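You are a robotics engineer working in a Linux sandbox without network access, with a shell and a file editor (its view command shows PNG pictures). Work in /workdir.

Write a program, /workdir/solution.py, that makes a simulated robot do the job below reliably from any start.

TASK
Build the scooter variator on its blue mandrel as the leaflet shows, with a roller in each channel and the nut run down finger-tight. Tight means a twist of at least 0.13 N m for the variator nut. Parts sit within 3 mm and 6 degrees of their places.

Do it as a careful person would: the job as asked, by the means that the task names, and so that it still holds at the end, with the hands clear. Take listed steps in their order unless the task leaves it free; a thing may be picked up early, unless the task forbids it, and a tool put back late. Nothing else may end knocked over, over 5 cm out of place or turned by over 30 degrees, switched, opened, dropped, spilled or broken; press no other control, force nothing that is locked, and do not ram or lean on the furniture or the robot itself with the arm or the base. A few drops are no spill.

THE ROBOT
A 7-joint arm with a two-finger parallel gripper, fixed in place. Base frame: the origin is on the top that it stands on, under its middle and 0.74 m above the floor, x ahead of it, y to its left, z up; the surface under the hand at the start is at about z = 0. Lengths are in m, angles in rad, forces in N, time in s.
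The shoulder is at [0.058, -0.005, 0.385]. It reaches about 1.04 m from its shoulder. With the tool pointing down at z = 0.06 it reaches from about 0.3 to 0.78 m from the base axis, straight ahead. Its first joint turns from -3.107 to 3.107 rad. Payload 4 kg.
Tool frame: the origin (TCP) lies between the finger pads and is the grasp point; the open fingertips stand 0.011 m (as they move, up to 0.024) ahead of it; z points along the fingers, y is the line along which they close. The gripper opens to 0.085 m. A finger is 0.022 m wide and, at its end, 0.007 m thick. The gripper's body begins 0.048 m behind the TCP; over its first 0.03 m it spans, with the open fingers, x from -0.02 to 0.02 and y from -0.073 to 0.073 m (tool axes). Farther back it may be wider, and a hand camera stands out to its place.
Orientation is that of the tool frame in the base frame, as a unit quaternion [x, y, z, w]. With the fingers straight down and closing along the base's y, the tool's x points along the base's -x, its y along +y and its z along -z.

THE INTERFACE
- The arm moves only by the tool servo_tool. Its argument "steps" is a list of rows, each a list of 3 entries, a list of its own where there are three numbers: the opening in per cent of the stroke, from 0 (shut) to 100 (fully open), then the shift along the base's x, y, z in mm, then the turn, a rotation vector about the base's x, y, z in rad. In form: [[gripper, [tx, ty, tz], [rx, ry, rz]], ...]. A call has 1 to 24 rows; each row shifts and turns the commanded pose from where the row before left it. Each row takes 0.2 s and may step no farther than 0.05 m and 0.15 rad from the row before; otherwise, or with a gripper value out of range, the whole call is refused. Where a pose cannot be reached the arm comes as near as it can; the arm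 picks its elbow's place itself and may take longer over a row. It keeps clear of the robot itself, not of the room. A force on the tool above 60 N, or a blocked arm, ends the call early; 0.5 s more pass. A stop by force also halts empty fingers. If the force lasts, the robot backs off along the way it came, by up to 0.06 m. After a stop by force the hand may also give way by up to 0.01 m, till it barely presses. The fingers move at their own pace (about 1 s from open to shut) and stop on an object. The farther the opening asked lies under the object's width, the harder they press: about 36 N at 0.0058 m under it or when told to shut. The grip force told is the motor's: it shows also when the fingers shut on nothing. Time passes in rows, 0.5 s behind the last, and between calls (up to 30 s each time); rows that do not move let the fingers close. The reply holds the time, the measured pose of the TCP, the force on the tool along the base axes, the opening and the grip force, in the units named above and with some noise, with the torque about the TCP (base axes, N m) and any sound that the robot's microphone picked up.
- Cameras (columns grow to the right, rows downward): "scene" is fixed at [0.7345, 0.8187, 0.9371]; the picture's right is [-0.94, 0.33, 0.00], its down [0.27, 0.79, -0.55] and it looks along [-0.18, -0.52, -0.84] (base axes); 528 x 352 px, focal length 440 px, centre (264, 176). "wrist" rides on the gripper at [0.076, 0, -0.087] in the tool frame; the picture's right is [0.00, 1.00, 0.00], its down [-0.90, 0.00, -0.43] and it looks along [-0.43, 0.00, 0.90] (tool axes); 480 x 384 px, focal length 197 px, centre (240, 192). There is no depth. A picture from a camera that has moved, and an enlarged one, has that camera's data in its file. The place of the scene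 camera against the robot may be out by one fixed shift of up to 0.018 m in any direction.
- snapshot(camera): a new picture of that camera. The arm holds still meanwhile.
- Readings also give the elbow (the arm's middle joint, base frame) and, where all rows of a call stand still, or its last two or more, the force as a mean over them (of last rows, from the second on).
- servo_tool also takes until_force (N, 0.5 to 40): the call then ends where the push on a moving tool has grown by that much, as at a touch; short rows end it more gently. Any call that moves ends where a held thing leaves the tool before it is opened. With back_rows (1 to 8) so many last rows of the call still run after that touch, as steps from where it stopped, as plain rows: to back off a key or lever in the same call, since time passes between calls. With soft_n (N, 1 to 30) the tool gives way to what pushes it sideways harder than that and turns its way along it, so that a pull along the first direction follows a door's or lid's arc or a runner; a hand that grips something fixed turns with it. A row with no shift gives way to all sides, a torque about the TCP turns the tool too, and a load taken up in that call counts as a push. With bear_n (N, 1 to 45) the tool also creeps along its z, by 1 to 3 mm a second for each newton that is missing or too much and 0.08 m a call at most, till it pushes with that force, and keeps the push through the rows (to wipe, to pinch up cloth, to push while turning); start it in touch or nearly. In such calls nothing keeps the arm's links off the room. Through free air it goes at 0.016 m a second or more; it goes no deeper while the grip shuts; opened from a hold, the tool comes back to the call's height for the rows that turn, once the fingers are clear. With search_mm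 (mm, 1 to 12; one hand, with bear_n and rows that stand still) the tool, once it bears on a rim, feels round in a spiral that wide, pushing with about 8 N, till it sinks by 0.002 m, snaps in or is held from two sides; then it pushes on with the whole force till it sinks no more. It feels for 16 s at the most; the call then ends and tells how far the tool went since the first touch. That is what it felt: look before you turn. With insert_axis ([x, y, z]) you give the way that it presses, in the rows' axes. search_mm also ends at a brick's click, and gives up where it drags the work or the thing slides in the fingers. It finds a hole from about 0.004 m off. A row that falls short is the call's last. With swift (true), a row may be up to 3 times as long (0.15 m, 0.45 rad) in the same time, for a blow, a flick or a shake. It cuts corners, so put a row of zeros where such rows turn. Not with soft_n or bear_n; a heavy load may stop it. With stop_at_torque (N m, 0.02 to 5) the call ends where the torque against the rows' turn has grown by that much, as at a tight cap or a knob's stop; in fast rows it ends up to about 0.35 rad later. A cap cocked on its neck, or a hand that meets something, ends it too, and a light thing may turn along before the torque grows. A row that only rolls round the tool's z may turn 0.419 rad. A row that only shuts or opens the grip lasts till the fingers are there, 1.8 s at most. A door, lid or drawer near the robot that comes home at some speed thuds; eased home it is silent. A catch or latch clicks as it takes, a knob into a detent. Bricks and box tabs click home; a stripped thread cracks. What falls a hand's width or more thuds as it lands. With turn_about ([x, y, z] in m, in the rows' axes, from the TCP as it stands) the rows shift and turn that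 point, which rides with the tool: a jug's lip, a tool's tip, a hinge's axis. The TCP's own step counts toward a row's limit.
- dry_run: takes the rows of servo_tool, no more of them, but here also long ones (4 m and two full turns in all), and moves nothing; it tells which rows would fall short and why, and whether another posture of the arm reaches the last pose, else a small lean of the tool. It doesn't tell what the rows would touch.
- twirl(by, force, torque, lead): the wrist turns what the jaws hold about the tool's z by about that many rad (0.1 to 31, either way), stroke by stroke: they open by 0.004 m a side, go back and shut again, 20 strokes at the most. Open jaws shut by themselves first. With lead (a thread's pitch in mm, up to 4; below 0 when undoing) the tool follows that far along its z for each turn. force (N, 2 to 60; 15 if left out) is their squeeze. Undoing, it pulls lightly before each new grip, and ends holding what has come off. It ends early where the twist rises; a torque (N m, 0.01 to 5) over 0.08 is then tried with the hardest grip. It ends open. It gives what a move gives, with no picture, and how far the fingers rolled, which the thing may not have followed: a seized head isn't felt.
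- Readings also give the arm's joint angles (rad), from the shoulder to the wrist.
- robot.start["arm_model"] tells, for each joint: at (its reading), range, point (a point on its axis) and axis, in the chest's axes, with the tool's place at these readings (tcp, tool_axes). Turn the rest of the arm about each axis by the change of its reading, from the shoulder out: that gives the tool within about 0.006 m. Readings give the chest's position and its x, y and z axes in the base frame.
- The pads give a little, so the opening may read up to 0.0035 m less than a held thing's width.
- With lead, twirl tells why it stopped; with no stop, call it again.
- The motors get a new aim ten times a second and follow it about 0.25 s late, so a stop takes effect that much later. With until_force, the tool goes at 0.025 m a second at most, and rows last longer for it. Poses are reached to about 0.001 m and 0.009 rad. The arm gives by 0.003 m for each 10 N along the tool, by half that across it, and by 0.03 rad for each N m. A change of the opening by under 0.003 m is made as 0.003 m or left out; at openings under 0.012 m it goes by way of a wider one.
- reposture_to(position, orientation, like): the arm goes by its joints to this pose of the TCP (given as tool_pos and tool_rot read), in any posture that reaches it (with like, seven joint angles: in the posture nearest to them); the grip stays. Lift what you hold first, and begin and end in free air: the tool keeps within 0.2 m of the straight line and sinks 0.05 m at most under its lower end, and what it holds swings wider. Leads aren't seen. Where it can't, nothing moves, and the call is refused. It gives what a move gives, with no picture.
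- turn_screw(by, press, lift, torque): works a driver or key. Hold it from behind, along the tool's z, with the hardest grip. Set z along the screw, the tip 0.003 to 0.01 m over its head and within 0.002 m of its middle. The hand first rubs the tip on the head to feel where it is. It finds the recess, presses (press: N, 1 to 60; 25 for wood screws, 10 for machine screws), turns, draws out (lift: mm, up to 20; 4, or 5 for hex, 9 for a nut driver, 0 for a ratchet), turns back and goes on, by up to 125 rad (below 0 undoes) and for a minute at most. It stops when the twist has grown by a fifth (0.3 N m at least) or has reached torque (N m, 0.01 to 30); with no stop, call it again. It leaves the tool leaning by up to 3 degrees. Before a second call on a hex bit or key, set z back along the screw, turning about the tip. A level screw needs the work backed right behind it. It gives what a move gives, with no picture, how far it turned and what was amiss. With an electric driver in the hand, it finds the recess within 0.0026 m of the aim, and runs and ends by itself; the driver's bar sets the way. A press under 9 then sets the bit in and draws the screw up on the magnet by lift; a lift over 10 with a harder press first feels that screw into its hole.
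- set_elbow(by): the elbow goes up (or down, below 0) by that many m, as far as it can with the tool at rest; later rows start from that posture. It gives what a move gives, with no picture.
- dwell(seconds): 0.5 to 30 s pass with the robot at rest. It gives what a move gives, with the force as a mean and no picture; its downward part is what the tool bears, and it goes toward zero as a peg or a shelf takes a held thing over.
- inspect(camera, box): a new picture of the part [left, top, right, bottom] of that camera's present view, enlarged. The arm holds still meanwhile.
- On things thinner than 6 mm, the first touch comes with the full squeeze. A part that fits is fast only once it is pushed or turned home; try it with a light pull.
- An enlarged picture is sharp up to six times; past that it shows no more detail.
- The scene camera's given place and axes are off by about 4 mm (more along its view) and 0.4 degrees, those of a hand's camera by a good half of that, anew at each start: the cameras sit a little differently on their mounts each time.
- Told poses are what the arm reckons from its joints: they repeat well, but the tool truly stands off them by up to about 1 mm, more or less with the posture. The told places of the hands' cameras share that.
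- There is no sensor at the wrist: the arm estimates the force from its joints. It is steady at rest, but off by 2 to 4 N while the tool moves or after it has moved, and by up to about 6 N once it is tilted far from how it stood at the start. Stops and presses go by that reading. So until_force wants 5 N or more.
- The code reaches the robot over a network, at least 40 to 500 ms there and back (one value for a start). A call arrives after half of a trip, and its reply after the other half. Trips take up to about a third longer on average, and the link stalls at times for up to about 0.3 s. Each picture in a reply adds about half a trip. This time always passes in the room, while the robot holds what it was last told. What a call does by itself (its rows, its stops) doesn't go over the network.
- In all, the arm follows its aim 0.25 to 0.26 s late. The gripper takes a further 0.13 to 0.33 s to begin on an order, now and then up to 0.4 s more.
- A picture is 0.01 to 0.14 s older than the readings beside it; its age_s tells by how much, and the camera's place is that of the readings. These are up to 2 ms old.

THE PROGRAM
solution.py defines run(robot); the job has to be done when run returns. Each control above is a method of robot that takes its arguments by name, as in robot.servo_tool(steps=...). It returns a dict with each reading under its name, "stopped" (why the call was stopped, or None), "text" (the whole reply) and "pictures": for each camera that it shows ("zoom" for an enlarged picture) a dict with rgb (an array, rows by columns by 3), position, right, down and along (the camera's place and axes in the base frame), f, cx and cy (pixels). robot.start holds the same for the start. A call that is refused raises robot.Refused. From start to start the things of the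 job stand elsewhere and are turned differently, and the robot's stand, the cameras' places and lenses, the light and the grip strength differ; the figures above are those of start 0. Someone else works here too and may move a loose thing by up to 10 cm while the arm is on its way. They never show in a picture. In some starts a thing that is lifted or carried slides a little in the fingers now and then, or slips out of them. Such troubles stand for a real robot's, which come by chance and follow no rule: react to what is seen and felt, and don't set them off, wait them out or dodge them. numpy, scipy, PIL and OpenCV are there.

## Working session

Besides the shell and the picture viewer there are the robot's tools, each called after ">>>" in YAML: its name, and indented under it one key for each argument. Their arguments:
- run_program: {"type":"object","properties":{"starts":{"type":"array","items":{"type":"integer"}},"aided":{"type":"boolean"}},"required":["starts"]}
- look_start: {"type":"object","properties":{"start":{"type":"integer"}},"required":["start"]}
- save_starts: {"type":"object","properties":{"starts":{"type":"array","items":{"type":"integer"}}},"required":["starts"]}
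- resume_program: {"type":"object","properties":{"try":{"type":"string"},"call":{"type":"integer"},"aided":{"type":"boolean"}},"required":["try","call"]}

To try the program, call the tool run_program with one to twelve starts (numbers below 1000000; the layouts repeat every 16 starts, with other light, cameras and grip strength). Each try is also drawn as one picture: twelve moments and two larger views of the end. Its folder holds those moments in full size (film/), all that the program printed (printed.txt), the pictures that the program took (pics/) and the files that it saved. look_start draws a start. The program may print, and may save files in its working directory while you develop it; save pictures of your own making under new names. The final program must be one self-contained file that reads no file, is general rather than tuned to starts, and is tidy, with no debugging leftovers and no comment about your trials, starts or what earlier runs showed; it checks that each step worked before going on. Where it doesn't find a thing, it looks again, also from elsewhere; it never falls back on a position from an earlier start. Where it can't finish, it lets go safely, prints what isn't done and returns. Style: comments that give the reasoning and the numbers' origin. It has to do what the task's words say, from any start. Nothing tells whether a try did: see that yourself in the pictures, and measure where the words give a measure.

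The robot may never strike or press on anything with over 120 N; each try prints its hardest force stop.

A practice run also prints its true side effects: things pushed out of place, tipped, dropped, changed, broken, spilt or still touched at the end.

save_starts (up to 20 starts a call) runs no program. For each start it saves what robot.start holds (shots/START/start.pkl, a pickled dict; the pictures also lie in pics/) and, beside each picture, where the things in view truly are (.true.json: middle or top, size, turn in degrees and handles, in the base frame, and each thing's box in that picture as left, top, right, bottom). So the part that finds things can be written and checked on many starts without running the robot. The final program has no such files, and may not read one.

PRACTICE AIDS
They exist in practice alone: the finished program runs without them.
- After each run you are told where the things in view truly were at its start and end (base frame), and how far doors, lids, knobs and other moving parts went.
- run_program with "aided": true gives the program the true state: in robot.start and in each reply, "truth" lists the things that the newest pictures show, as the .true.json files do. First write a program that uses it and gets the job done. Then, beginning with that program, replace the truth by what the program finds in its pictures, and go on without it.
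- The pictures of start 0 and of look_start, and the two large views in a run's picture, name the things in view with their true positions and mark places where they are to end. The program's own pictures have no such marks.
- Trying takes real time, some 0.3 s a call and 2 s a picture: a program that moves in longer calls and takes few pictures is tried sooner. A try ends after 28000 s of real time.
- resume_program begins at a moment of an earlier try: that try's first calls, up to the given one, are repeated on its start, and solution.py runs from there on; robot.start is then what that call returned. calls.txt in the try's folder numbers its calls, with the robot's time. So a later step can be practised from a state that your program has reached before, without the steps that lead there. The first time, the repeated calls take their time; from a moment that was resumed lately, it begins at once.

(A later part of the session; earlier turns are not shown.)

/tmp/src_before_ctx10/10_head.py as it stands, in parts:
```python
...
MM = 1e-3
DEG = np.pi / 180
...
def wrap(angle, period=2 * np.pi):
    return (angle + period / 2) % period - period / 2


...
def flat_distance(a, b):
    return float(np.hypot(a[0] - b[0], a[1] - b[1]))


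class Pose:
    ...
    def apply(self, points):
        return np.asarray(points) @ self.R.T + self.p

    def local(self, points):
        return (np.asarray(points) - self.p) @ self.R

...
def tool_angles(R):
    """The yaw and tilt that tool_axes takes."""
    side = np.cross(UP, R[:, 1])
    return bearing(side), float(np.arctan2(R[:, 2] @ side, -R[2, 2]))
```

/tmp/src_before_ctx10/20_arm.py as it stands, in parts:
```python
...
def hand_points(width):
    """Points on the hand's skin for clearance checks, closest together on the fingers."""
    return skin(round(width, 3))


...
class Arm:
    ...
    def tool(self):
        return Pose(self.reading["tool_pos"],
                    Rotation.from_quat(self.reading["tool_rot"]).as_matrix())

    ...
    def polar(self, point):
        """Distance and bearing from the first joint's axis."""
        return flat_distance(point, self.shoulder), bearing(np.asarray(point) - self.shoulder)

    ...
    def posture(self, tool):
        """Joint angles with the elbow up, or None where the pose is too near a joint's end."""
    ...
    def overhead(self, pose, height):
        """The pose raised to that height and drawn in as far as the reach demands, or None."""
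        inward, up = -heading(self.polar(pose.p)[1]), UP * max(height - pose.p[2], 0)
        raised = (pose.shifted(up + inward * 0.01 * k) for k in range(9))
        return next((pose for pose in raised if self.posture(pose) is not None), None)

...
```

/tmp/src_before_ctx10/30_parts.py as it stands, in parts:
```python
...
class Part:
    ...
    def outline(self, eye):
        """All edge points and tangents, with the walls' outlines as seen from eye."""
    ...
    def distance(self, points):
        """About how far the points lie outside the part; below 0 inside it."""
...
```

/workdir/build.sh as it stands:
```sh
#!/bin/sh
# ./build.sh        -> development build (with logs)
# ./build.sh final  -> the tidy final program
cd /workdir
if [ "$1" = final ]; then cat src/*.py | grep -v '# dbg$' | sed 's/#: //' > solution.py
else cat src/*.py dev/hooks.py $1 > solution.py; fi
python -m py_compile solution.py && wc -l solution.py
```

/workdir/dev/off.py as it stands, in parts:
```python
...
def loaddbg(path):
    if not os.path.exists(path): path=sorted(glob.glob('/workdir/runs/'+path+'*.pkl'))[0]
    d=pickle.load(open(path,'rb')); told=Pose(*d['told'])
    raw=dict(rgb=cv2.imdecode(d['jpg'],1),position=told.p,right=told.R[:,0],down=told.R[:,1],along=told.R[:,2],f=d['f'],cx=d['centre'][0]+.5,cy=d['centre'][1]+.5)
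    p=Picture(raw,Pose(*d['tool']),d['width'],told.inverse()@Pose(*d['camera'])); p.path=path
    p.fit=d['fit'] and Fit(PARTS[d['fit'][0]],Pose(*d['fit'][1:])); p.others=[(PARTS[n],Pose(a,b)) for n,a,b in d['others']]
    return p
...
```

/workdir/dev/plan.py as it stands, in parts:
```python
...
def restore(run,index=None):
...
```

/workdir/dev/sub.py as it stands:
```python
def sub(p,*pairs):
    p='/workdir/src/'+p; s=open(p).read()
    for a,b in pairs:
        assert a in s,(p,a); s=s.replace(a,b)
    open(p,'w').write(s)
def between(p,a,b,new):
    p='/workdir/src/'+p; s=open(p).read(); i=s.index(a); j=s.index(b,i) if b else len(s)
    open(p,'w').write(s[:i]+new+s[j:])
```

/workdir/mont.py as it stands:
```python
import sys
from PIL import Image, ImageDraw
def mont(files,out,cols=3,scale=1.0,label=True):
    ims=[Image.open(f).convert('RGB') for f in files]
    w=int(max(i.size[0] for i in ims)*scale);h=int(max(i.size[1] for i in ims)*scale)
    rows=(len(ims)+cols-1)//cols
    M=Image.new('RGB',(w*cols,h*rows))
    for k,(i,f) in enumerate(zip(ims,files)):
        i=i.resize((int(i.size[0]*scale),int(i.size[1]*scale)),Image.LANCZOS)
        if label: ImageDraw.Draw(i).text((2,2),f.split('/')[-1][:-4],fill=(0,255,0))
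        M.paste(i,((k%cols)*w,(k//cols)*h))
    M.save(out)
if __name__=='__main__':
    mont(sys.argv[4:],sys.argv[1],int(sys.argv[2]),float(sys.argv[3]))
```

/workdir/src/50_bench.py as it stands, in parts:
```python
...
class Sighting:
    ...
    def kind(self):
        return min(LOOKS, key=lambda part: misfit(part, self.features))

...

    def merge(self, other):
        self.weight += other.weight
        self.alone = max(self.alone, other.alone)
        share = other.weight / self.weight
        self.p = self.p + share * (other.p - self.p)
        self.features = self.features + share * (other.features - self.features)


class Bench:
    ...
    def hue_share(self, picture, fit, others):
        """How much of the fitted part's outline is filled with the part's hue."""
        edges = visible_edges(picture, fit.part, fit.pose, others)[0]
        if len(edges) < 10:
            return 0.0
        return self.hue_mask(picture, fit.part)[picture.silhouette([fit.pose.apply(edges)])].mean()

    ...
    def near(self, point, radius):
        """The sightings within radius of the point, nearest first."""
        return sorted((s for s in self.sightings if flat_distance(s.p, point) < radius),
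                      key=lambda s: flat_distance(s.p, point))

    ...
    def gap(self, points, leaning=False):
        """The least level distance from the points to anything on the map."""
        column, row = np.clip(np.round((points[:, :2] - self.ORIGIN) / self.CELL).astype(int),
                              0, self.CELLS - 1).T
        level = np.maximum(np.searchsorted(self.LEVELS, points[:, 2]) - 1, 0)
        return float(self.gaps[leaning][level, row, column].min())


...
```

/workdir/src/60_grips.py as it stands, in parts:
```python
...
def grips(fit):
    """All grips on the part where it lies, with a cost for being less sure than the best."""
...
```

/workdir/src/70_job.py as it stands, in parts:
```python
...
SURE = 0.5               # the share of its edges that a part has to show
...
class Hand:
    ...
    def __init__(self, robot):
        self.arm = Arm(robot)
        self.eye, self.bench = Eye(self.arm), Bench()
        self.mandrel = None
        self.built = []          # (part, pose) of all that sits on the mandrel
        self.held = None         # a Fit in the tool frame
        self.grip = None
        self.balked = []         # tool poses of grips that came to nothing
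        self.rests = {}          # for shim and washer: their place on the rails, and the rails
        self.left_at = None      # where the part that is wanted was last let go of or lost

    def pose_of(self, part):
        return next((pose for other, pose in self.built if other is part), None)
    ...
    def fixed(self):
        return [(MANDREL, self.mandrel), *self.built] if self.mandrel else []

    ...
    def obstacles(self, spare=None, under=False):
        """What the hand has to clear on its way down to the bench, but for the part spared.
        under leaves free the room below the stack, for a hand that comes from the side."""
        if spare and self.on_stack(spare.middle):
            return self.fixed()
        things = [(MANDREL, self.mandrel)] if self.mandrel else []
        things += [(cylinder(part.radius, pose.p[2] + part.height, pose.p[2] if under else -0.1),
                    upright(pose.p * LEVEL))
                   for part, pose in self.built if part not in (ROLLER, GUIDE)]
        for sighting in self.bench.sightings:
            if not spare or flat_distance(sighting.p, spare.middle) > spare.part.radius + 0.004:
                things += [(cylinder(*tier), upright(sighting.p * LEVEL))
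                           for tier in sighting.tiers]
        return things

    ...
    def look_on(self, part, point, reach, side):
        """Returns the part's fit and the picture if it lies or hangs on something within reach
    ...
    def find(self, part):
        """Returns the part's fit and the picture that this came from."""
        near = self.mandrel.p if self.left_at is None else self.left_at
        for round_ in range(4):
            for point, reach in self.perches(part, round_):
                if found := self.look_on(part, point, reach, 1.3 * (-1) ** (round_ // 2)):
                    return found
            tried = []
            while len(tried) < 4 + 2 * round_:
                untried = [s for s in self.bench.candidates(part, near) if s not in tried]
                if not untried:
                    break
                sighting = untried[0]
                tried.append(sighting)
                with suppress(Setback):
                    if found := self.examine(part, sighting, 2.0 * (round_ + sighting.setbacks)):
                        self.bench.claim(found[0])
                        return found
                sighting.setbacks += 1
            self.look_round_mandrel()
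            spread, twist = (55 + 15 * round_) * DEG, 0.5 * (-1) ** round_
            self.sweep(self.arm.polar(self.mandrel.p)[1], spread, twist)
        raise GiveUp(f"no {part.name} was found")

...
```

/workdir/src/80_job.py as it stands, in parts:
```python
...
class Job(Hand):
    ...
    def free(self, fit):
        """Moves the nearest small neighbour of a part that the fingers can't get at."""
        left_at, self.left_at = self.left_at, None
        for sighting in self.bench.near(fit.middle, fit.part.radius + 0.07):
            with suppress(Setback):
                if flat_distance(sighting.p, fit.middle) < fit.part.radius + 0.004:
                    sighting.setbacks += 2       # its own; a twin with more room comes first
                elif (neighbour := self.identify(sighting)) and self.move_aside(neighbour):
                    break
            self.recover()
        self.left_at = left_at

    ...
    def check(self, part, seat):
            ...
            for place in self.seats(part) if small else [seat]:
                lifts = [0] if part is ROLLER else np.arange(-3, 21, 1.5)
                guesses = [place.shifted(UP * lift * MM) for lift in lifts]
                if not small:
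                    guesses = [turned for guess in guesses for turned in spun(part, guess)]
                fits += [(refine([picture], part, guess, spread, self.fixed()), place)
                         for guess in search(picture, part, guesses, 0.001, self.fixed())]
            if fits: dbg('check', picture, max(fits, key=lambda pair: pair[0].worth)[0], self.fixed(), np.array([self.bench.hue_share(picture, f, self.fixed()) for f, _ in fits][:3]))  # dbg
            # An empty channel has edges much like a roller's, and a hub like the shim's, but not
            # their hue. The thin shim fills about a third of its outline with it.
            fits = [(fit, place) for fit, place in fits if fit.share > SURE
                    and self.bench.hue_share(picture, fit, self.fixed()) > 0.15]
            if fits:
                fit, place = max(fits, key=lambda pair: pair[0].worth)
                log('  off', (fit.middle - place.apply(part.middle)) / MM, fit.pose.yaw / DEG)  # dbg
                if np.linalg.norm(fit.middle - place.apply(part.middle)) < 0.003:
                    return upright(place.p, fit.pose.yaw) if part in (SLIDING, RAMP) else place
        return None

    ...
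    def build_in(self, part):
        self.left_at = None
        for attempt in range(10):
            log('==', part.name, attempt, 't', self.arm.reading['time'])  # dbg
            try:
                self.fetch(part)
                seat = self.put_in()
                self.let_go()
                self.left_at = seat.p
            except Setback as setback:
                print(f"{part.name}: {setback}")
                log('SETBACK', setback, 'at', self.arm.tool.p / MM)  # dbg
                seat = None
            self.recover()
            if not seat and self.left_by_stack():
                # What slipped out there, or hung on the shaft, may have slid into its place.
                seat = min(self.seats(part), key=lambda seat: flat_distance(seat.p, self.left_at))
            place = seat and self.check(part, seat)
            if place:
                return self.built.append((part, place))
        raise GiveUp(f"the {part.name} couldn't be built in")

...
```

View /workdir/pics/a.png

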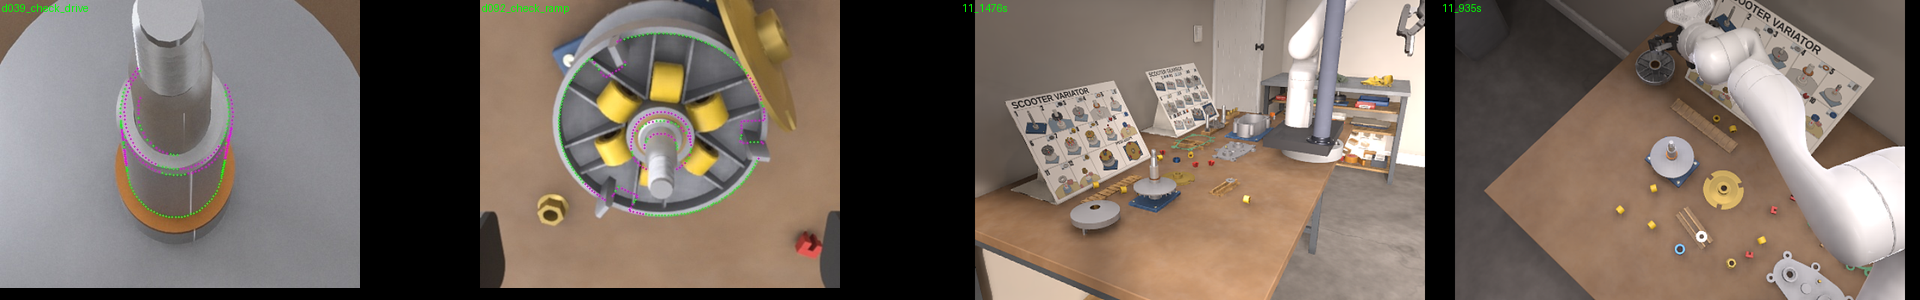

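```bash
cd /workdir/dev && cat > ed.py <<'EOF'
from sub import *
sub('80_job.py',('''            # An empty channel has edges much like a roller's, and a hub like the shim's, but not
            # their hue. The thin shim fills about a third of its outline with it.
            fits = [(fit, place) for fit, place in fits if fit.share > SURE
                    and self.bench.hue_share(picture, fit, self.fixed()) > 0.15]
''','''            # An empty channel has edges much like a roller's, and a hub like the shim's, but not
            # their hue, with which even the thin shim fills over a third of its outline. A large
            # disc has to show more than its rim, which is like that of the one below.
            least = 0.75 if part.radius > 0.05 else SURE
            fits = [(fit, place) for fit, place in fits if fit.share > least
                    and self.bench.hue_share(picture, fit, self.fixed()) > 0.25]
'''))
EOF
python ed.py; python plan.py 049_start196/d052 2>&1 | awk '{k=$2; c[k]+=$3} /sliding|ok/{print} END{for(k in c) print k,c[k]}' | head -20; python - <<'EOF'
from plan import *
J=restore('049_start196'); p=loaddbg('049_start196/d052'); fit=p.fit
things=J.obstacles(spare=fit)
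for g in grips(fit):
    yaw,tilt=tool_angles(g.tool.R); sw=round(wrap(yaw-J.arm.polar(g.tool.p)[1])/DEG)
    if J.arm.posture(g.tool) is None: continue
    pts=g.tool.apply(hand_points(g.width+0.006))
    print(sw,round(tilt/DEG),'gap %.0f lean %.0f'%(J.bench.gap(pts)/MM,J.bench.gap(pts,True)/MM),'things %.0f'%min(part.distance(pose.local(pts)).min()/MM for part,pose in things),bool(J.arm.overhead(g.tool,0.23)),end=' | ')
print([(s.kind.name[:6],np.round(s.p[:2]/MM)) for s in J.bench.near(fit.middle,0.2)])
EOF
cd ..; sed -n '/def posture/,/def way_to/p' src/20_arm.py; python mont.py pics/a.png 3 1 runs/049_start196/map.png runs/049_start196/d048*.jpg runs/049_start196/d049*.jpg
```

```text
049_start196/d052 sliding face [0.4812 0.8295 0.0212] (0.9302332672974263, 1.1007743362921323)
   ok []
[] 0
sliding 0
'posture') 490
'obstacle(403,818)') 14
-17 45 gap 27 lean 45 things -4 True | -17 50 gap 28 lean 46 things -5 True | -17 55 gap 27 lean 45 things -5 True | -18 60 gap 27 lean 45 things -6 True | -2 45 gap 12 lean 28 things -7 True | -2 50 gap 9 lean 28 things -7 True | -2 55 gap 9 lean 24 things -8 True | -2 60 gap 9 lean 24 things -9 True | 13 45 gap 0 lean 20 things -7 True | 13 50 gap 0 lean 12 things -7 True | 13 55 gap 0 lean 9 things -8 True | 13 60 gap 0 lean 2 things -9 True | 28 55 gap 0 lean 0 things -8 True | 28 60 gap 0 lean 0 things -9 True | [('finned', array([403., 818.])), ('drive ', array([414., 918.])), ('drive ', array([401., 918.])), ('drive ', array([562., 918.])), ('drive ', array([388., 918.])), ('drive ', array([584., 918.])), ('drive ', array([375., 918.])), ('drive ', array([529., 698.])), ('drive ', array([604., 918.]))]
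    def posture(self, tool):
        """Joint angles with the elbow up, or None where the pose is too near a joint's end."""
        wrist = tool.p - self.hand_length * tool.R[:, 2]
        radius, azimuth = self.polar(wrist)
        height, a, b = wrist[2] - self.shoulder[2], self.upper_arm, self.forearm
        cosine = (radius ** 2 + height ** 2 - a * a - b * b) / (2 * a * b)
        # The elbow keeps 0.3 rad from straight and 0.1 rad from its stop.
        if not np.cos(self.limits[3, 1] - 0.1) < cosine < np.cos(0.3):
            return None
        elbow = np.arccos(cosine)
        lift = np.arctan2(radius, height) - np.arctan2(b * np.sin(elbow), a + b * cosine)
        forearm = turn(azimuth * UP) @ turn([0, lift + elbow, 0])
        R = forearm.T @ tool.R
        roll = wrap(np.arctan2(R[1, 2], R[0, 2]), np.pi)
        R = turn(-roll * UP) @ R
        bend = np.arctan2(R[0, 2], R[2, 2])
        R = turn([0, -bend, 0]) @ R
        spin = wrap(np.pi - bearing(R[:, 0]))
        joints = np.array([azimuth, lift, 0.0, elbow, -roll, bend, spin])
        return joints if (np.abs(joints) < self.limits[:, 1] - 0.1).all() else None

    def overhead(self, pose, height):
        """The pose raised to that height and drawn in as far as the reach demands, or None."""
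        inward, up = -heading(self.polar(pose.p)[1]), UP * max(height - pose.p[2], 0)
        raised = (pose.shifted(up + inward * 0.01 * k) for k in range(9))
        return next((pose for pose in raised if self.posture(pose) is not None), None)

    def way_to(self, joints):
```

View /workdir/pics/a.png

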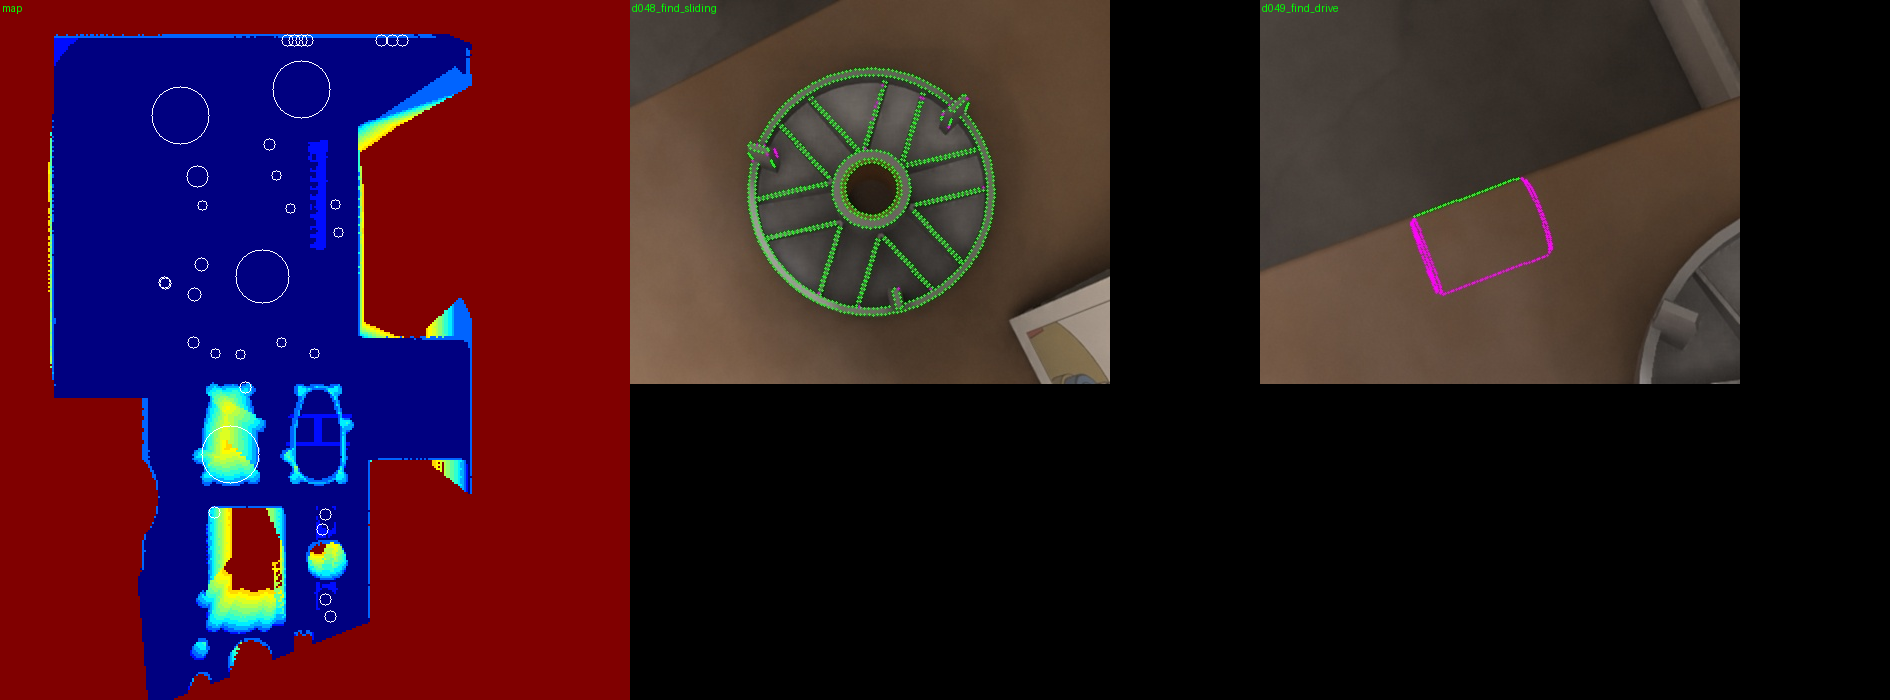

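```bash
cd /workdir/dev && cat > ed.py <<'EOF'
from sub import *
sub('50_bench.py',('''    def merge(self, other):''','''    def overlaps(self, fit):
        """Whether this is the fitted part itself, as seen where it lies or before it was moved."""
        smaller = min(self.kind.radius, fit.part.radius)
        return flat_distance(self.p, fit.middle) < fit.part.radius + max(smaller - 0.012, 0.004)

    def merge(self, other):'''))
sub('70_job.py',('''            if not spare or flat_distance(sighting.p, spare.middle) > spare.part.radius + 0.004:
''','''            if not (spare and sighting.overlaps(spare)):
'''))
sub('80_job.py',('''                if flat_distance(sighting.p, fit.middle) < fit.part.radius + 0.004:
''','''                if sighting.overlaps(fit):
'''))
EOF
python ed.py; python plan2.py 049_start196/d052/4 2>&1 | tail -2; cd ..; grep -v '  go t\|REFUSED\|unsett' runs/049_start194/log.txt | sed -n '/^== washer 0/,$p' | cut -c1-130 | sed -n '6,24p'
```

```text
  grip cost 2.2528088524641676 yaw/tilt -17.417119914903367 45.0 open 0.04820000000000001 turn None r 0.9207200292741603
049_start196/d052/4 4 sliding face [0.4812 0.8295 0.0212] dist 296 -> (None, array([46., 45.]), 0.04820000000000001) 0.1
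  lower  miss [0.29 -0.05 0.64] [-0.6, 0.7, -0.5]
  closed 28 for 28.2 35.9
INJECT drop at [257.4 480.3 180.1]
SETBACK it slipped out at [257.2 480.1 180.2]
  d140_check_washer 0.414 at [296.1 550.7 128.1] [0.44 0.44 0.45]
  d141_check_washer 0.424 at [293.0 550.5 125.7] [0.44 0.43 0.46]
  d142_check_washer 0.434 at [296.4 550.6 127.4] [0.46 0.44 0.44]
== washer 1 t 1708
  d143_locate_washer 0.731 at [319.6 599.4 96.3] True 94.1
  d144_locate_washer 0.731 at [319.6 599.4 96.3] True 94.1
SETBACK there is no room for the fingers at [340.1 530.9 266.0]
  d145_check_washer 0.382 at [295.6 551.2 128.1] [0.45 0.44 0.44]
  d146_check_washer 0.438 at [292.9 550.6 125.6] [0.49 0.44 0.44]
  d147_check_washer 0.431 at [296.3 549.6 127.8] [0.47 0.45 0.44]
== washer 2 t 1756
  d148_locate_washer 0.733 at [319.2 600.0 95.4] True 94
  d149_locate_washer 0.733 at [319.2 600.0 95.4] True 94
SETBACK there is no room for the fingers at [339.7 530.9 265.5]
  d150_check_washer 0.408 at [295.1 551.4 128.3] [0.45 0.44 0.44]
```

```bash
cd /workdir/dev && cat > ed.py <<'EOF'
from sub import *
sub('70_job.py',('''                if found := self.look_on(part, point, reach, 1.3 * (-1) ** (round_ // 2)):
                    return found
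''','''                if found := self.look_on(part, point, reach, 1.3 * (-1) ** (round_ // 2)):
                    # What was gone for twice in vain may be a phantom: then the bench comes first.
                    tries = sum(flat_distance(p, found[0].middle) < 0.01 for p in self.perched)
                    if round_ or tries < 2:
                        self.perched.append(found[0].middle)
                        return found
'''),('''        self.left_at = None      # where the part that is wanted was last let go of or lost
''','''        self.left_at = None      # where the part that is wanted was last let go of or lost
        self.perched = []        # where that part has been seen on top of something
'''))
sub('80_job.py',('''        self.left_at = None
        for attempt in range(10):''','''        self.left_at, self.perched = None, []
        for attempt in range(10):'''))
EOF
python ed.py; cd ..; ./build.sh; cat src/*.py | grep -v '# dbg$' | sed 's/#: //' | awk 'length>100'
```

```text
2413 solution.py
```

>>> run_program:
  starts: [199,1079,1014,1052,1088,1026,1032,1084,1054,1081,1005,1002]

```text
start 199: the program ran to its end; ended at 1638 s after 907 calls; force stops 0; side effects: none; picture: runs/055_start199/film.png
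truly, at the start (base frame, m): starter dog middle [0.323, 0.614, 0.005], turned 94.0 degrees; finned drive face middle [0.064, 0.722, 0.016], turned 31.0 degrees; copper shim middle [0.105, 0.419, 0.015], turned -67.0 degrees; long drive boss middle [0.223, 0.358, 0.018], turned 47.0 degrees; sliding face middle [0.286, 0.736, 0.021], turned 155.0 degrees; roller weight middle [0.406, 0.709, 0.01], turned -92.0 degrees; roller weight middle [0.316, 0.547, 0.01], turned 17.0 degrees; roller weight middle [0.381, 0.411, 0.017], turned 120.0 degrees; roller weight middle [0.372, 0.22, 0.01], turned 161.0 degrees; roller weight middle [0.285, 0.389, 0.01], turned 66.0 degrees; roller weight middle [0.431, 0.483, 0.01], turned 32.0 degrees; ramp plate middle [0.09, 0.541, 0.009], turned -35.0 degrees; slide guide middle [0.302, 0.473, 0.008], turned -134.0 degrees; slide guide middle [0.364, 0.329, 0.008], turned -140.0 degrees; slide guide middle [0.435, 0.443, 0.008], turned -7.0 degrees; spacer collar middle [0.289, 0.264, 0.006], turned 14.0 degrees
truly, at the end (base frame, m): finned drive face middle [0.245, 0.5, 0.05], turned 72.0 degrees; sliding face middle [0.245, 0.5, 0.088], turned 150.0 degrees; ramp plate middle [0.245, 0.5, 0.106], turned -91.0 degrees; slide guide middle [0.221, 0.46, 0.102], turned -120.0 degrees; slide guide middle [0.222, 0.542, 0.102], turned 120.0 degrees; slide guide middle [0.292, 0.5, 0.102], turned 0.0 degrees; spacer collar middle [0.245, 0.5, 0.121], turned 14.0 degrees; steel washer middle [0.245, 0.501, 0.128], turned -115.0 degrees; variator nut middle [0.245, 0.5, 0.136], turned 64.0 degrees; shim rest middle [0.116, 0.391, 0.007], turned -67.0 degrees; roller holder middle [0.385, 0.505, 0.004], turned -90.0 degrees
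nut: the fingers met something
The variator is built and its nut is tight.

start 1079: the program ran to its end; ended at 1521 s after 871 calls; force stops 0; side effects: none; picture: runs/055_start1079/film.png
truly, at the start (base frame, m): starter dog middle [0.323, 0.614, 0.005], turned 94.0 degrees; finned drive face middle [0.064, 0.722, 0.016], turned 31.0 degrees; copper shim middle [0.105, 0.419, 0.015], turned -67.0 degrees; long drive boss middle [0.223, 0.358, 0.018], turned 47.0 degrees; sliding face middle [0.286, 0.736, 0.021], turned 155.0 degrees; roller weight middle [0.406, 0.709, 0.01], turned -92.0 degrees; roller weight middle [0.316, 0.547, 0.01], turned 17.0 degrees; roller weight middle [0.381, 0.411, 0.017], turned 120.0 degrees; roller weight middle [0.372, 0.22, 0.01], turned 161.0 degrees; roller weight middle [0.285, 0.389, 0.01], turned 66.0 degrees; roller weight middle [0.431, 0.483, 0.01], turned 32.0 degrees; ramp plate middle [0.09, 0.541, 0.009], turned -35.0 degrees; slide guide middle [0.302, 0.473, 0.008], turned -134.0 degrees; slide guide middle [0.364, 0.329, 0.008], turned -140.0 degrees; slide guide middle [0.435, 0.443, 0.008], turned -7.0 degrees; spacer collar middle [0.289, 0.264, 0.006], turned 14.0 degrees
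truly, at the end (base frame, m): finned drive face middle [0.245, 0.5, 0.05], turned 76.0 degrees; sliding face middle [0.245, 0.5, 0.088], turned 150.0 degrees; ramp plate middle [0.245, 0.5, 0.106], turned -90.0 degrees; slide guide middle [0.221, 0.541, 0.102], turned 120.0 degrees; slide guide middle [0.222, 0.46, 0.102], turned -120.0 degrees; slide guide middle [0.292, 0.501, 0.102], turned 0.0 degrees; spacer collar middle [0.245, 0.5, 0.121], turned 23.0 degrees; steel washer middle [0.245, 0.501, 0.128], turned -117.0 degrees; variator nut middle [0.245, 0.5, 0.136], turned 59.0 degrees; shim rest middle [0.116, 0.391, 0.007], turned -67.0 degrees; roller holder middle [0.385, 0.505, 0.004], turned -90.0 degrees
roller: it slipped out
The variator is built and its nut is tight.

start 1014: the program ran to its end; ended at 1449 s after 736 calls; force stops 0; side effects: none; picture: runs/055_start1014/film.png
truly, at the start (base frame, m): starter dog middle [0.44, 0.304, 0.005], turned 135.0 degrees; finned drive face middle [0.571, 0.369, 0.016], turned -43.0 degrees; copper shim middle [0.329, 0.124, 0.015], turned -139.0 degrees; long drive boss middle [0.326, 0.222, 0.018], turned 108.0 degrees; sliding face middle [0.722, 0.215, 0.021], turned 50.0 degrees; roller weight middle [0.456, -0.113, 0.01], turned 68.0 degrees; roller weight middle [0.438, 0.209, 0.01], turned -145.0 degrees; roller weight middle [0.406, 0.177, 0.01], turned -149.0 degrees; roller weight middle [0.518, 0.254, 0.01], turned 86.0 degrees; roller weight middle [0.405, 0.255, 0.01], turned -69.0 degrees; roller weight middle [0.603, 0.19, 0.01], turned 154.0 degrees; ramp plate middle [0.392, 0.013, 0.009], turned -116.0 degrees; slide guide middle [0.25, 0.272, 0.008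], turned 8.0 degrees; slide guide middle [0.26, -0.018, 0.008], turned 17.0 degrees; slide guide middle [0.49, -0.076, 0.008], turned -43.0 degrees; spacer collar middle [0.176, 0.051, 0.006], turned 88.0 degrees
truly, at the end (base frame, m): finned drive face middle [0.491, 0.145, 0.05], turned -18.0 degrees; sliding face middle [0.492, 0.145, 0.088], turned 106.0 degrees; ramp plate middle [0.491, 0.145, 0.106], turned -134.0 degrees; slide guide middle [0.503, 0.191, 0.102], turned 76.0 degrees; slide guide middle [0.526, 0.112, 0.102], turned -44.0 degrees; slide guide middle [0.447, 0.132, 0.102], turned -164.0 degrees; spacer collar middle [0.491, 0.145, 0.121], turned 106.0 degrees; steel washer middle [0.491, 0.145, 0.128], turned -141.0 degrees; variator nut middle [0.491, 0.145, 0.136], turned -102.0 degrees; shim rest middle [0.306, 0.105, 0.007], turned -139.0 degrees; roller holder middle [0.594, 0.049, 0.004], turned -135.0 degrees; variator leaflet middle [0.685, -0.104, 0.133], turned -135.0 degrees
slide guide: the fingers didn't close on it
The variator is built and its nut is tight.

start 1052: the program ran to its end; ended at 1924 s after 923 calls; force stops 0; side effects: none; picture: runs/055_start1052/film.png
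truly, at the start (base frame, m): starter dog middle [0.095, 0.624, 0.005], turned 75.0 degrees; finned drive face middle [0.233, 0.798, 0.016], turned -92.0 degrees; copper shim middle [0.198, 0.409, 0.015], turned -84.0 degrees; long drive boss middle [0.116, 0.707, 0.018], turned 158.0 degrees; sliding face middle [0.408, 0.774, 0.021], turned -112.0 degrees; roller weight middle [0.457, 0.402, 0.01], turned 52.0 degrees; roller weight middle [0.177, 0.601, 0.01], turned -18.0 degrees; roller weight middle [0.445, 0.479, 0.015], turned -2.0 degrees; roller weight middle [0.359, 0.599, 0.01], turned -142.0 degrees; roller weight middle [0.247, 0.222, 0.01], turned -138.0 degrees; roller weight middle [0.198, 0.558, 0.01], turned 24.0 degrees; ramp plate middle [0.325, 0.395, 0.009], turned -125.0 degrees; slide guide middle [0.117, 0.346, 0.008], turned 145.0 degrees; slide guide middle [0.107, 0.409, 0.008], turned -146.0 degrees; slide guide middle [0.378, 0.247, 0.008], turned -54.0 degrees; spacer collar middle [0.308, 0.277, 0.006], turned -163.0 degrees
truly, at the end (base frame, m): finned drive face middle [0.295, 0.55, 0.05], turned -108.0 degrees; sliding face middle [0.295, 0.551, 0.088], turned -90.0 degrees; ramp plate middle [0.295, 0.55, 0.106], turned -91.0 degrees; slide guide middle [0.341, 0.55, 0.102], turned -1.0 degrees; slide guide middle [0.271, 0.592, 0.102], turned 119.0 degrees; slide guide middle [0.271, 0.51, 0.102], turned -121.0 degrees; spacer collar middle [0.295, 0.55, 0.121], turned -105.0 degrees; steel washer middle [0.295, 0.551, 0.128], turned -109.0 degrees; variator nut middle [0.295, 0.55, 0.136], turned 122.0 degrees; shim rest middle [0.201, 0.38, 0.007], turned -84.0 degrees; roller holder middle [0.435, 0.555, 0.004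], turned -90.0 degrees
roller: it slipped out
slide guide: it slipped out
slide guide: it slipped out
spacer collar: it slipped out
nut: it slipped out
The variator is built and its nut is tight.

start 1088: the program ran to its end; ended at 1421 s after 786 calls; force stops 0; side effects: none; picture: runs/055_start1088/film.png
truly, at the start (base frame, m): starter dog middle [0.549, 0.43, 0.005], turned 6.0 degrees; finned drive face middle [0.691, 0.47, 0.016], turned -67.0 degrees; copper shim middle [0.485, 0.352, 0.015], turned -113.0 degrees; long drive boss middle [0.618, 0.337, 0.018], turned -94.0 degrees; sliding face middle [0.899, 0.315, 0.021], turned 23.0 degrees; roller weight middle [0.617, 0.098, 0.01], turned -27.0 degrees; roller weight middle [0.72, 0.305, 0.01], turned 83.0 degrees; roller weight middle [0.764, 0.339, 0.01], turned 96.0 degrees; roller weight middle [0.624, 0.019, 0.01], turned -147.0 degrees; roller weight middle [0.745, 0.23, 0.01], turned -134.0 degrees; roller weight middle [0.513, -0.123, 0.01], turned 90.0 degrees; ramp plate middle [0.511, 0.063, 0.009], turned 105.0 degrees; slide guide middle [0.382, 0.269, 0.008], turned 77.0 degrees; slide guide middle [0.682, 0.138, 0.008], turned -115.0 degrees; slide guide middle [0.421, 0.365, 0.008], turned -161.0 degrees; spacer collar middle [0.482, -0.086, 0.006], turned -89.0 degrees
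truly, at the end (base frame, m): finned drive face middle [0.633, 0.215, 0.05], turned -77.0 degrees; sliding face middle [0.632, 0.215, 0.088], turned 106.0 degrees; ramp plate middle [0.633, 0.216, 0.106], turned 105.0 degrees; slide guide middle [0.644, 0.261, 0.102], turned 76.0 degrees; slide guide middle [0.588, 0.203, 0.102], turned -164.0 degrees; slide guide middle [0.666, 0.183, 0.102], turned -45.0 degrees; spacer collar middle [0.633, 0.216, 0.121], turned -62.0 degrees; steel washer middle [0.633, 0.216, 0.128], turned -175.0 degrees; variator nut middle [0.633, 0.216, 0.136], turned 15.0 degrees; shim rest middle [0.474, 0.324, 0.007], turned -113.0 degrees; roller holder middle [0.735, 0.12, 0.004], turned -135.0 degrees
sliding face: stopped in row 1: the arm was blocked; the commanded pose is now the measured one
The variator is built and its nut is tight.

start 1026: the program ran to its end; ended at 1508 s after 768 calls; force stops 0; side effects: none; picture: runs/055_start1026/film.png
truly, at the start (base frame, m): starter dog middle [0.115, 0.531, 0.005], turned -157.0 degrees; finned drive face middle [0.089, 0.732, 0.016], turned -105.0 degrees; copper shim middle [0.205, 0.445, 0.015], turned -90.0 degrees; long drive boss middle [0.28, 0.66, 0.018], turned -4.0 degrees; sliding face middle [0.425, 0.771, 0.021], turned 13.0 degrees; roller weight middle [0.314, 0.276, 0.01], turned 126.0 degrees; roller weight middle [0.203, 0.624, 0.01], turned -10.0 degrees; roller weight middle [0.211, 0.72, 0.01], turned 56.0 degrees; roller weight middle [0.37, 0.623, 0.01], turned -128.0 degrees; roller weight middle [0.169, 0.255, 0.01], turned -112.0 degrees; roller weight middle [0.374, 0.494, 0.01], turned 117.0 degrees; ramp plate middle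 [0.299, 0.411, 0.009], turned 90.0 degrees; slide guide middle [0.216, 0.499, 0.008], turned -179.0 degrees; slide guide middle [0.417, 0.283, 0.008], turned 103.0 degrees; slide guide middle [0.376, 0.297, 0.008], turned 153.0 degrees; spacer collar middle [0.091, 0.426, 0.006], turned -58.0 degrees
truly, at the end (base frame, m): finned drive face middle [0.295, 0.55, 0.05], turned -123.0 degrees; sliding face middle [0.294, 0.551, 0.088], turned 31.0 degrees; ramp plate middle [0.295, 0.55, 0.106], turned 151.0 degrees; slide guide middle [0.27, 0.591, 0.102], turned 121.0 degrees; slide guide middle [0.272, 0.51, 0.102], turned -120.0 degrees; slide guide middle [0.342, 0.551, 0.102], turned 1.0 degrees; spacer collar middle [0.295, 0.55, 0.121], turned -74.0 degrees; steel washer middle [0.294, 0.55, 0.128], turned -119.0 degrees; variator nut middle [0.295, 0.55, 0.136], turned 60.0 degrees; shim rest middle [0.205, 0.415, 0.007], turned -90.0 degrees; roller holder middle [0.435, 0.555, 0.004], turned -90.0 degrees
ramp plate: it slipped out
The variator is built and its nut is tight.

start 1032: the program ran to its end; ended at 1354 s after 759 calls; force stops 0; side effects: none; picture: runs/055_start1032/film.png
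truly, at the start (base frame, m): starter dog middle [0.32, 0.549, 0.005], turned -54.0 degrees; finned drive face middle [0.002, 0.67, 0.016], turned 77.0 degrees; copper shim middle [0.136, 0.378, 0.015], turned -116.0 degrees; long drive boss middle [0.045, 0.532, 0.018], turned 50.0 degrees; sliding face middle [0.33, 0.714, 0.021], turned -75.0 degrees; roller weight middle [0.1, 0.579, 0.01], turned -140.0 degrees; roller weight middle [0.205, 0.687, 0.01], turned 138.0 degrees; roller weight middle [0.18, 0.64, 0.01], turned 1.0 degrees; roller weight middle [0.164, 0.592, 0.01], turned 54.0 degrees; roller weight middle [0.428, 0.567, 0.01], turned 42.0 degrees; roller weight middle [0.382, 0.245, 0.01], turned -148.0 degrees; ramp plate middle [0.282, 0.367, 0.009], turned 86.0 degrees; slide guide middle [0.377, 0.305, 0.008], turned 139.0 degrees; slide guide middle [0.184, 0.445, 0.008], turned 58.0 degrees; slide guide middle [0.296, 0.255, 0.008], turned 169.0 degrees; spacer collar middle [0.214, 0.267, 0.006], turned 98.0 degrees
truly, at the end (base frame, m): finned drive face middle [0.245, 0.5, 0.05], turned 55.0 degrees; sliding face middle [0.245, 0.501, 0.088], turned -90.0 degrees; ramp plate middle [0.245, 0.5, 0.106], turned 150.0 degrees; slide guide middle [0.292, 0.501, 0.102], turned 0.0 degrees; slide guide middle [0.221, 0.541, 0.102], turned 120.0 degrees; slide guide middle [0.221, 0.46, 0.102], turned -120.0 degrees; spacer collar middle [0.245, 0.5, 0.121], turned 116.0 degrees; steel washer middle [0.244, 0.5, 0.128], turned -99.0 degrees; variator nut middle [0.245, 0.5, 0.136], turned 120.0 degrees; shim rest middle [0.123, 0.351, 0.007], turned -116.0 degrees; roller holder middle [0.385, 0.505, 0.004], turned -90.0 degrees;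 variator leaflet middle [0.556, 0.499, 0.133], turned -91.0 degrees
roller: it slipped out
The variator is built and its nut is tight.

start 1084: the program ran to its end; ended at 1392 s after 815 calls; force stops 0; side effects: none; picture: runs/055_start1084/film.png
truly, at the start (base frame, m): starter dog middle [0.095, 0.624, 0.005], turned 75.0 degrees; finned drive face middle [0.233, 0.798, 0.016], turned -92.0 degrees; copper shim middle [0.198, 0.409, 0.015], turned -84.0 degrees; long drive boss middle [0.116, 0.707, 0.018], turned 158.0 degrees; sliding face middle [0.409, 0.774, 0.021], turned -112.0 degrees; roller weight middle [0.457, 0.402, 0.01], turned 52.0 degrees; roller weight middle [0.177, 0.601, 0.01], turned -18.0 degrees; roller weight middle [0.445, 0.479, 0.015], turned -2.0 degrees; roller weight middle [0.359, 0.599, 0.01], turned -142.0 degrees; roller weight middle [0.247, 0.222, 0.01], turned -138.0 degrees; roller weight middle [0.199, 0.558, 0.01], turned 24.0 degrees; ramp plate middle [0.325, 0.395, 0.009], turned -125.0 degrees; slide guide middle [0.117, 0.346, 0.008], turned 144.0 degrees; slide guide middle [0.107, 0.409, 0.008], turned -146.0 degrees; slide guide middle [0.378, 0.247, 0.008], turned -54.0 degrees; spacer collar middle [0.309, 0.277, 0.006], turned -163.0 degrees
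truly, at the end (base frame, m): finned drive face middle [0.295, 0.55, 0.05], turned -110.0 degrees; sliding face middle [0.296, 0.55, 0.088], turned -90.0 degrees; ramp plate middle [0.295, 0.55, 0.106], turned -90.0 degrees; slide guide middle [0.343, 0.55, 0.102], turned -1.0 degrees; slide guide middle [0.272, 0.591, 0.102], turned 120.0 degrees; slide guide middle [0.272, 0.51, 0.102], turned -121.0 degrees; spacer collar middle [0.295, 0.55, 0.121], turned -153.0 degrees; steel washer middle [0.295, 0.55, 0.128], turned -103.0 degrees; variator nut middle [0.295, 0.55, 0.136], turned 122.0 degrees; shim rest middle [0.201, 0.379, 0.007], turned -84.0 degrees; roller holder middle [0.435, 0.555, 0.004], turned -90.0 degrees; variator leaflet middle [0.626, 0.491, 0.133], turned -90.0 degrees
The variator is built and its nut is tight.

start 1054: the program ran to its end; ended at 1538 s after 899 calls; force stops 0; side effects: none; picture: runs/055_start1054/film.png
truly, at the start (base frame, m): starter dog middle [0.168, 0.609, 0.005], turned -100.0 degrees; finned drive face middle [0.111, 0.795, 0.016], turned 137.0 degrees; copper shim middle [0.136, 0.51, 0.015], turned -85.0 degrees; long drive boss middle [0.379, 0.598, 0.018], turned 5.0 degrees; sliding face middle [0.386, 0.751, 0.021], turned -92.0 degrees; roller weight middle [0.271, 0.625, 0.01], turned 75.0 degrees; roller weight middle [0.232, 0.577, 0.01], turned 125.0 degrees; roller weight middle [0.38, 0.247, 0.01], turned -30.0 degrees; roller weight middle [0.052, 0.531, 0.01], turned -16.0 degrees; roller weight middle [0.333, 0.263, 0.01], turned -7.0 degrees; roller weight middle [0.212, 0.495, 0.01], turned 129.0 degrees; ramp plate middle [0.325, 0.395, 0.009], turned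 -125.0 degrees; slide guide middle [0.48, 0.428, 0.008], turned -146.0 degrees; slide guide middle [0.21, 0.311, 0.008], turned -179.0 degrees; slide guide middle [0.458, 0.355, 0.008], turned 79.0 degrees; spacer collar middle [0.491, 0.642, 0.006], turned 172.0 degrees
truly, at the end (base frame, m): finned drive face middle [0.295, 0.55, 0.05], turned 114.0 degrees; sliding face middle [0.295, 0.551, 0.088], turned -89.0 degrees; ramp plate middle [0.295, 0.55, 0.106], turned -89.0 degrees; slide guide middle [0.272, 0.509, 0.102], turned -120.0 degrees; slide guide middle [0.271, 0.59, 0.102], turned 120.0 degrees; slide guide middle [0.342, 0.551, 0.102], turned 0.0 degrees; spacer collar middle [0.295, 0.55, 0.121], turned 71.0 degrees; steel washer middle [0.295, 0.551, 0.128], turned -108.0 degrees; variator nut middle [0.295, 0.55, 0.136], turned -117.0 degrees; shim rest middle [0.139, 0.48, 0.007], turned -85.0 degrees; roller holder middle [0.435, 0.555, 0.004], turned -90.0 degrees; variator leaflet middle [0.623, 0.5, 0.133], turned -89.0 degrees
finned drive face: the fingers didn't close on it
The variator is built and its nut is tight.

start 1081: the program ran to its end; ended at 1313 s after 716 calls; force stops 0; side effects: none; picture: runs/055_start1081/film.png
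truly, at the start (base frame, m): starter dog middle [0.633, 0.453, 0.005], turned 58.0 degrees; finned drive face middle [0.763, 0.407, 0.016], turned 61.0 degrees; copper shim middle [0.478, 0.187, 0.015], turned -135.0 degrees; long drive boss middle [0.749, 0.21, 0.018], turned 152.0 degrees; sliding face middle [0.872, 0.283, 0.021], turned 109.0 degrees; roller weight middle [0.681, 0.052, 0.017], turned 152.0 degrees; roller weight middle [0.521, 0.39, 0.01], turned -2.0 degrees; roller weight middle [0.568, 0.307, 0.01], turned 167.0 degrees; roller weight middle [0.612, 0.345, 0.01], turned 89.0 degrees; roller weight middle [0.617, 0.009, 0.01], turned 165.0 degrees; roller weight middle [0.393, 0.043, 0.01], turned -132.0 degrees; ramp plate middle [0.53, 0.074, 0.009], turned 119.0 degrees; slide guide middle [0.519, 0.318, 0.008], turned 79.0 degrees; slide guide middle [0.753, 0.056, 0.008], turned -89.0 degrees; slide guide middle [0.403, 0.329, 0.008], turned -169.0 degrees; spacer collar middle [0.636, 0.112, 0.006], turned 113.0 degrees
truly, at the end (base frame, m): finned drive face middle [0.633, 0.216, 0.05], turned 56.0 degrees; sliding face middle [0.633, 0.216, 0.088], turned 105.0 degrees; ramp plate middle [0.633, 0.216, 0.106], turned 105.0 degrees; slide guide middle [0.588, 0.204, 0.102], turned -165.0 degrees; slide guide middle [0.667, 0.182, 0.102], turned -45.0 degrees; slide guide middle [0.646, 0.261, 0.102], turned 75.0 degrees; spacer collar middle [0.633, 0.216, 0.121], turned 37.0 degrees; steel washer middle [0.633, 0.216, 0.128], turned -168.0 degrees; variator nut middle [0.633, 0.216, 0.136], turned -163.0 degrees; shim rest middle [0.456, 0.166, 0.007], turned -136.0 degrees; roller holder middle [0.731, 0.109, 0.004],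 turned -135.0 degrees; variator leaflet middle [0.864, -0.014, 0.133], turned -136.0 degrees
The variator is built and its nut is tight.

start 1005: the program ran to its end; ended at 1586 s after 883 calls; force stops 0; side effects: none; picture: runs/055_start1005/film.png
truly, at the start (base frame, m): starter dog middle [0.114, 0.582, 0.005], turned -98.0 degrees; finned drive face middle [0.154, 0.821, 0.016], turned -65.0 degrees; copper shim middle [0.16, 0.474, 0.015], turned -98.0 degrees; long drive boss middle [0.272, 0.699, 0.018], turned 33.0 degrees; sliding face middle [0.366, 0.817, 0.021], turned -78.0 degrees; roller weight middle [0.381, 0.716, 0.01], turned 112.0 degrees; roller weight middle [0.468, 0.633, 0.01], turned 143.0 degrees; roller weight middle [0.355, 0.61, 0.01], turned -36.0 degrees; roller weight middle [0.373, 0.258, 0.01], turned -154.0 degrees; roller weight middle [0.454, 0.338, 0.01], turned -27.0 degrees; roller weight middle [0.399, 0.607, 0.01], turned -38.0 degrees; ramp plate middle [0.315, 0.446, 0.009], turned -156.0 degrees; slide guide middle [0.478, 0.282, 0.008], turned 139.0 degrees; slide guide middle [0.273, 0.295, 0.008], turned 74.0 degrees; slide guide middle [0.314, 0.333, 0.008], turned 160.0 degrees; spacer collar middle [0.396, 0.319, 0.006], turned -56.0 degrees
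truly, at the end (base frame, m): finned drive face middle [0.295, 0.6, 0.05], turned -90.0 degrees; sliding face middle [0.295, 0.6, 0.088], turned -89.0 degrees; ramp plate middle [0.295, 0.6, 0.106], turned 151.0 degrees; slide guide middle [0.272, 0.559, 0.102], turned -119.0 degrees; slide guide middle [0.271, 0.641, 0.102], turned 121.0 degrees; slide guide middle [0.341, 0.601, 0.102], turned 0.0 degrees; spacer collar middle [0.295, 0.6, 0.121], turned -34.0 degrees; steel washer middle [0.295, 0.6, 0.128], turned -112.0 degrees; variator nut middle [0.295, 0.6, 0.136], turned -1.0 degrees; shim rest middle [0.156, 0.444, 0.007], turned -98.0 degrees; roller holder middle [0.435, 0.605, 0.004], turned -90.0 degrees; variator leaflet middle [0.599, 0.537, 0.133], turned -92.0 degrees
roller: it can't be made out in the fingers
The variator is built and its nut is tight.

start 1002: the program ran to its end; ended at 1400 s after 764 calls; force stops 0; side effects: none; picture: runs/055_start1002/film.png
truly, at the start (base frame, m): starter dog middle [0.527, 0.372, 0.005], turned 33.0 degrees; finned drive face middle [0.657, 0.319, 0.016], turned -139.0 degrees; copper shim middle [0.376, 0.179, 0.015], turned -144.0 degrees; long drive boss middle [0.711, 0.417, 0.018], turned 135.0 degrees; sliding face middle [0.785, 0.247, 0.021], turned -130.0 degrees; roller weight middle [0.601, 0.118, 0.01], turned -88.0 degrees; roller weight middle [0.513, 0.304, 0.01], turned -137.0 degrees; roller weight middle [0.432, 0.236, 0.01], turned 50.0 degrees; roller weight middle [0.412, 0.286, 0.01], turned -76.0 degrees; roller weight middle [0.649, 0.188, 0.01], turned -152.0 degrees; roller weight middle [0.328, -0.098, 0.01], turned -113.0 degrees; ramp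 plate middle [0.46, 0.08, 0.009], turned -162.0 degrees; slide guide middle [0.329, 0.024, 0.008], turned 74.0 degrees; slide guide middle [0.289, -0.062, 0.008], turned -88.0 degrees; slide guide middle [0.428, -0.092, 0.008], turned 71.0 degrees; spacer collar middle [0.564, 0.27, 0.006], turned 12.0 degrees
truly, at the end (base frame, m): finned drive face middle [0.527, 0.18, 0.05], turned -141.0 degrees; sliding face middle [0.527, 0.18, 0.088], turned -136.0 degrees; ramp plate middle [0.527, 0.18, 0.106], turned -136.0 degrees; slide guide middle [0.56, 0.146, 0.102], turned -46.0 degrees; slide guide middle [0.481, 0.169, 0.102], turned -166.0 degrees; slide guide middle [0.54, 0.225, 0.102], turned 74.0 degrees; spacer collar middle [0.527, 0.18, 0.121], turned -28.0 degrees; steel washer middle [0.527, 0.18, 0.128], turned -140.0 degrees; variator nut middle [0.527, 0.18, 0.136], turned -105.0 degrees; shim rest middle [0.352, 0.162, 0.007], turned -144.0 degrees; roller holder middle [0.629, 0.085, 0.004], turned -135.0 degrees
ramp plate: it slipped out
The variator is built and its nut is tight.
```

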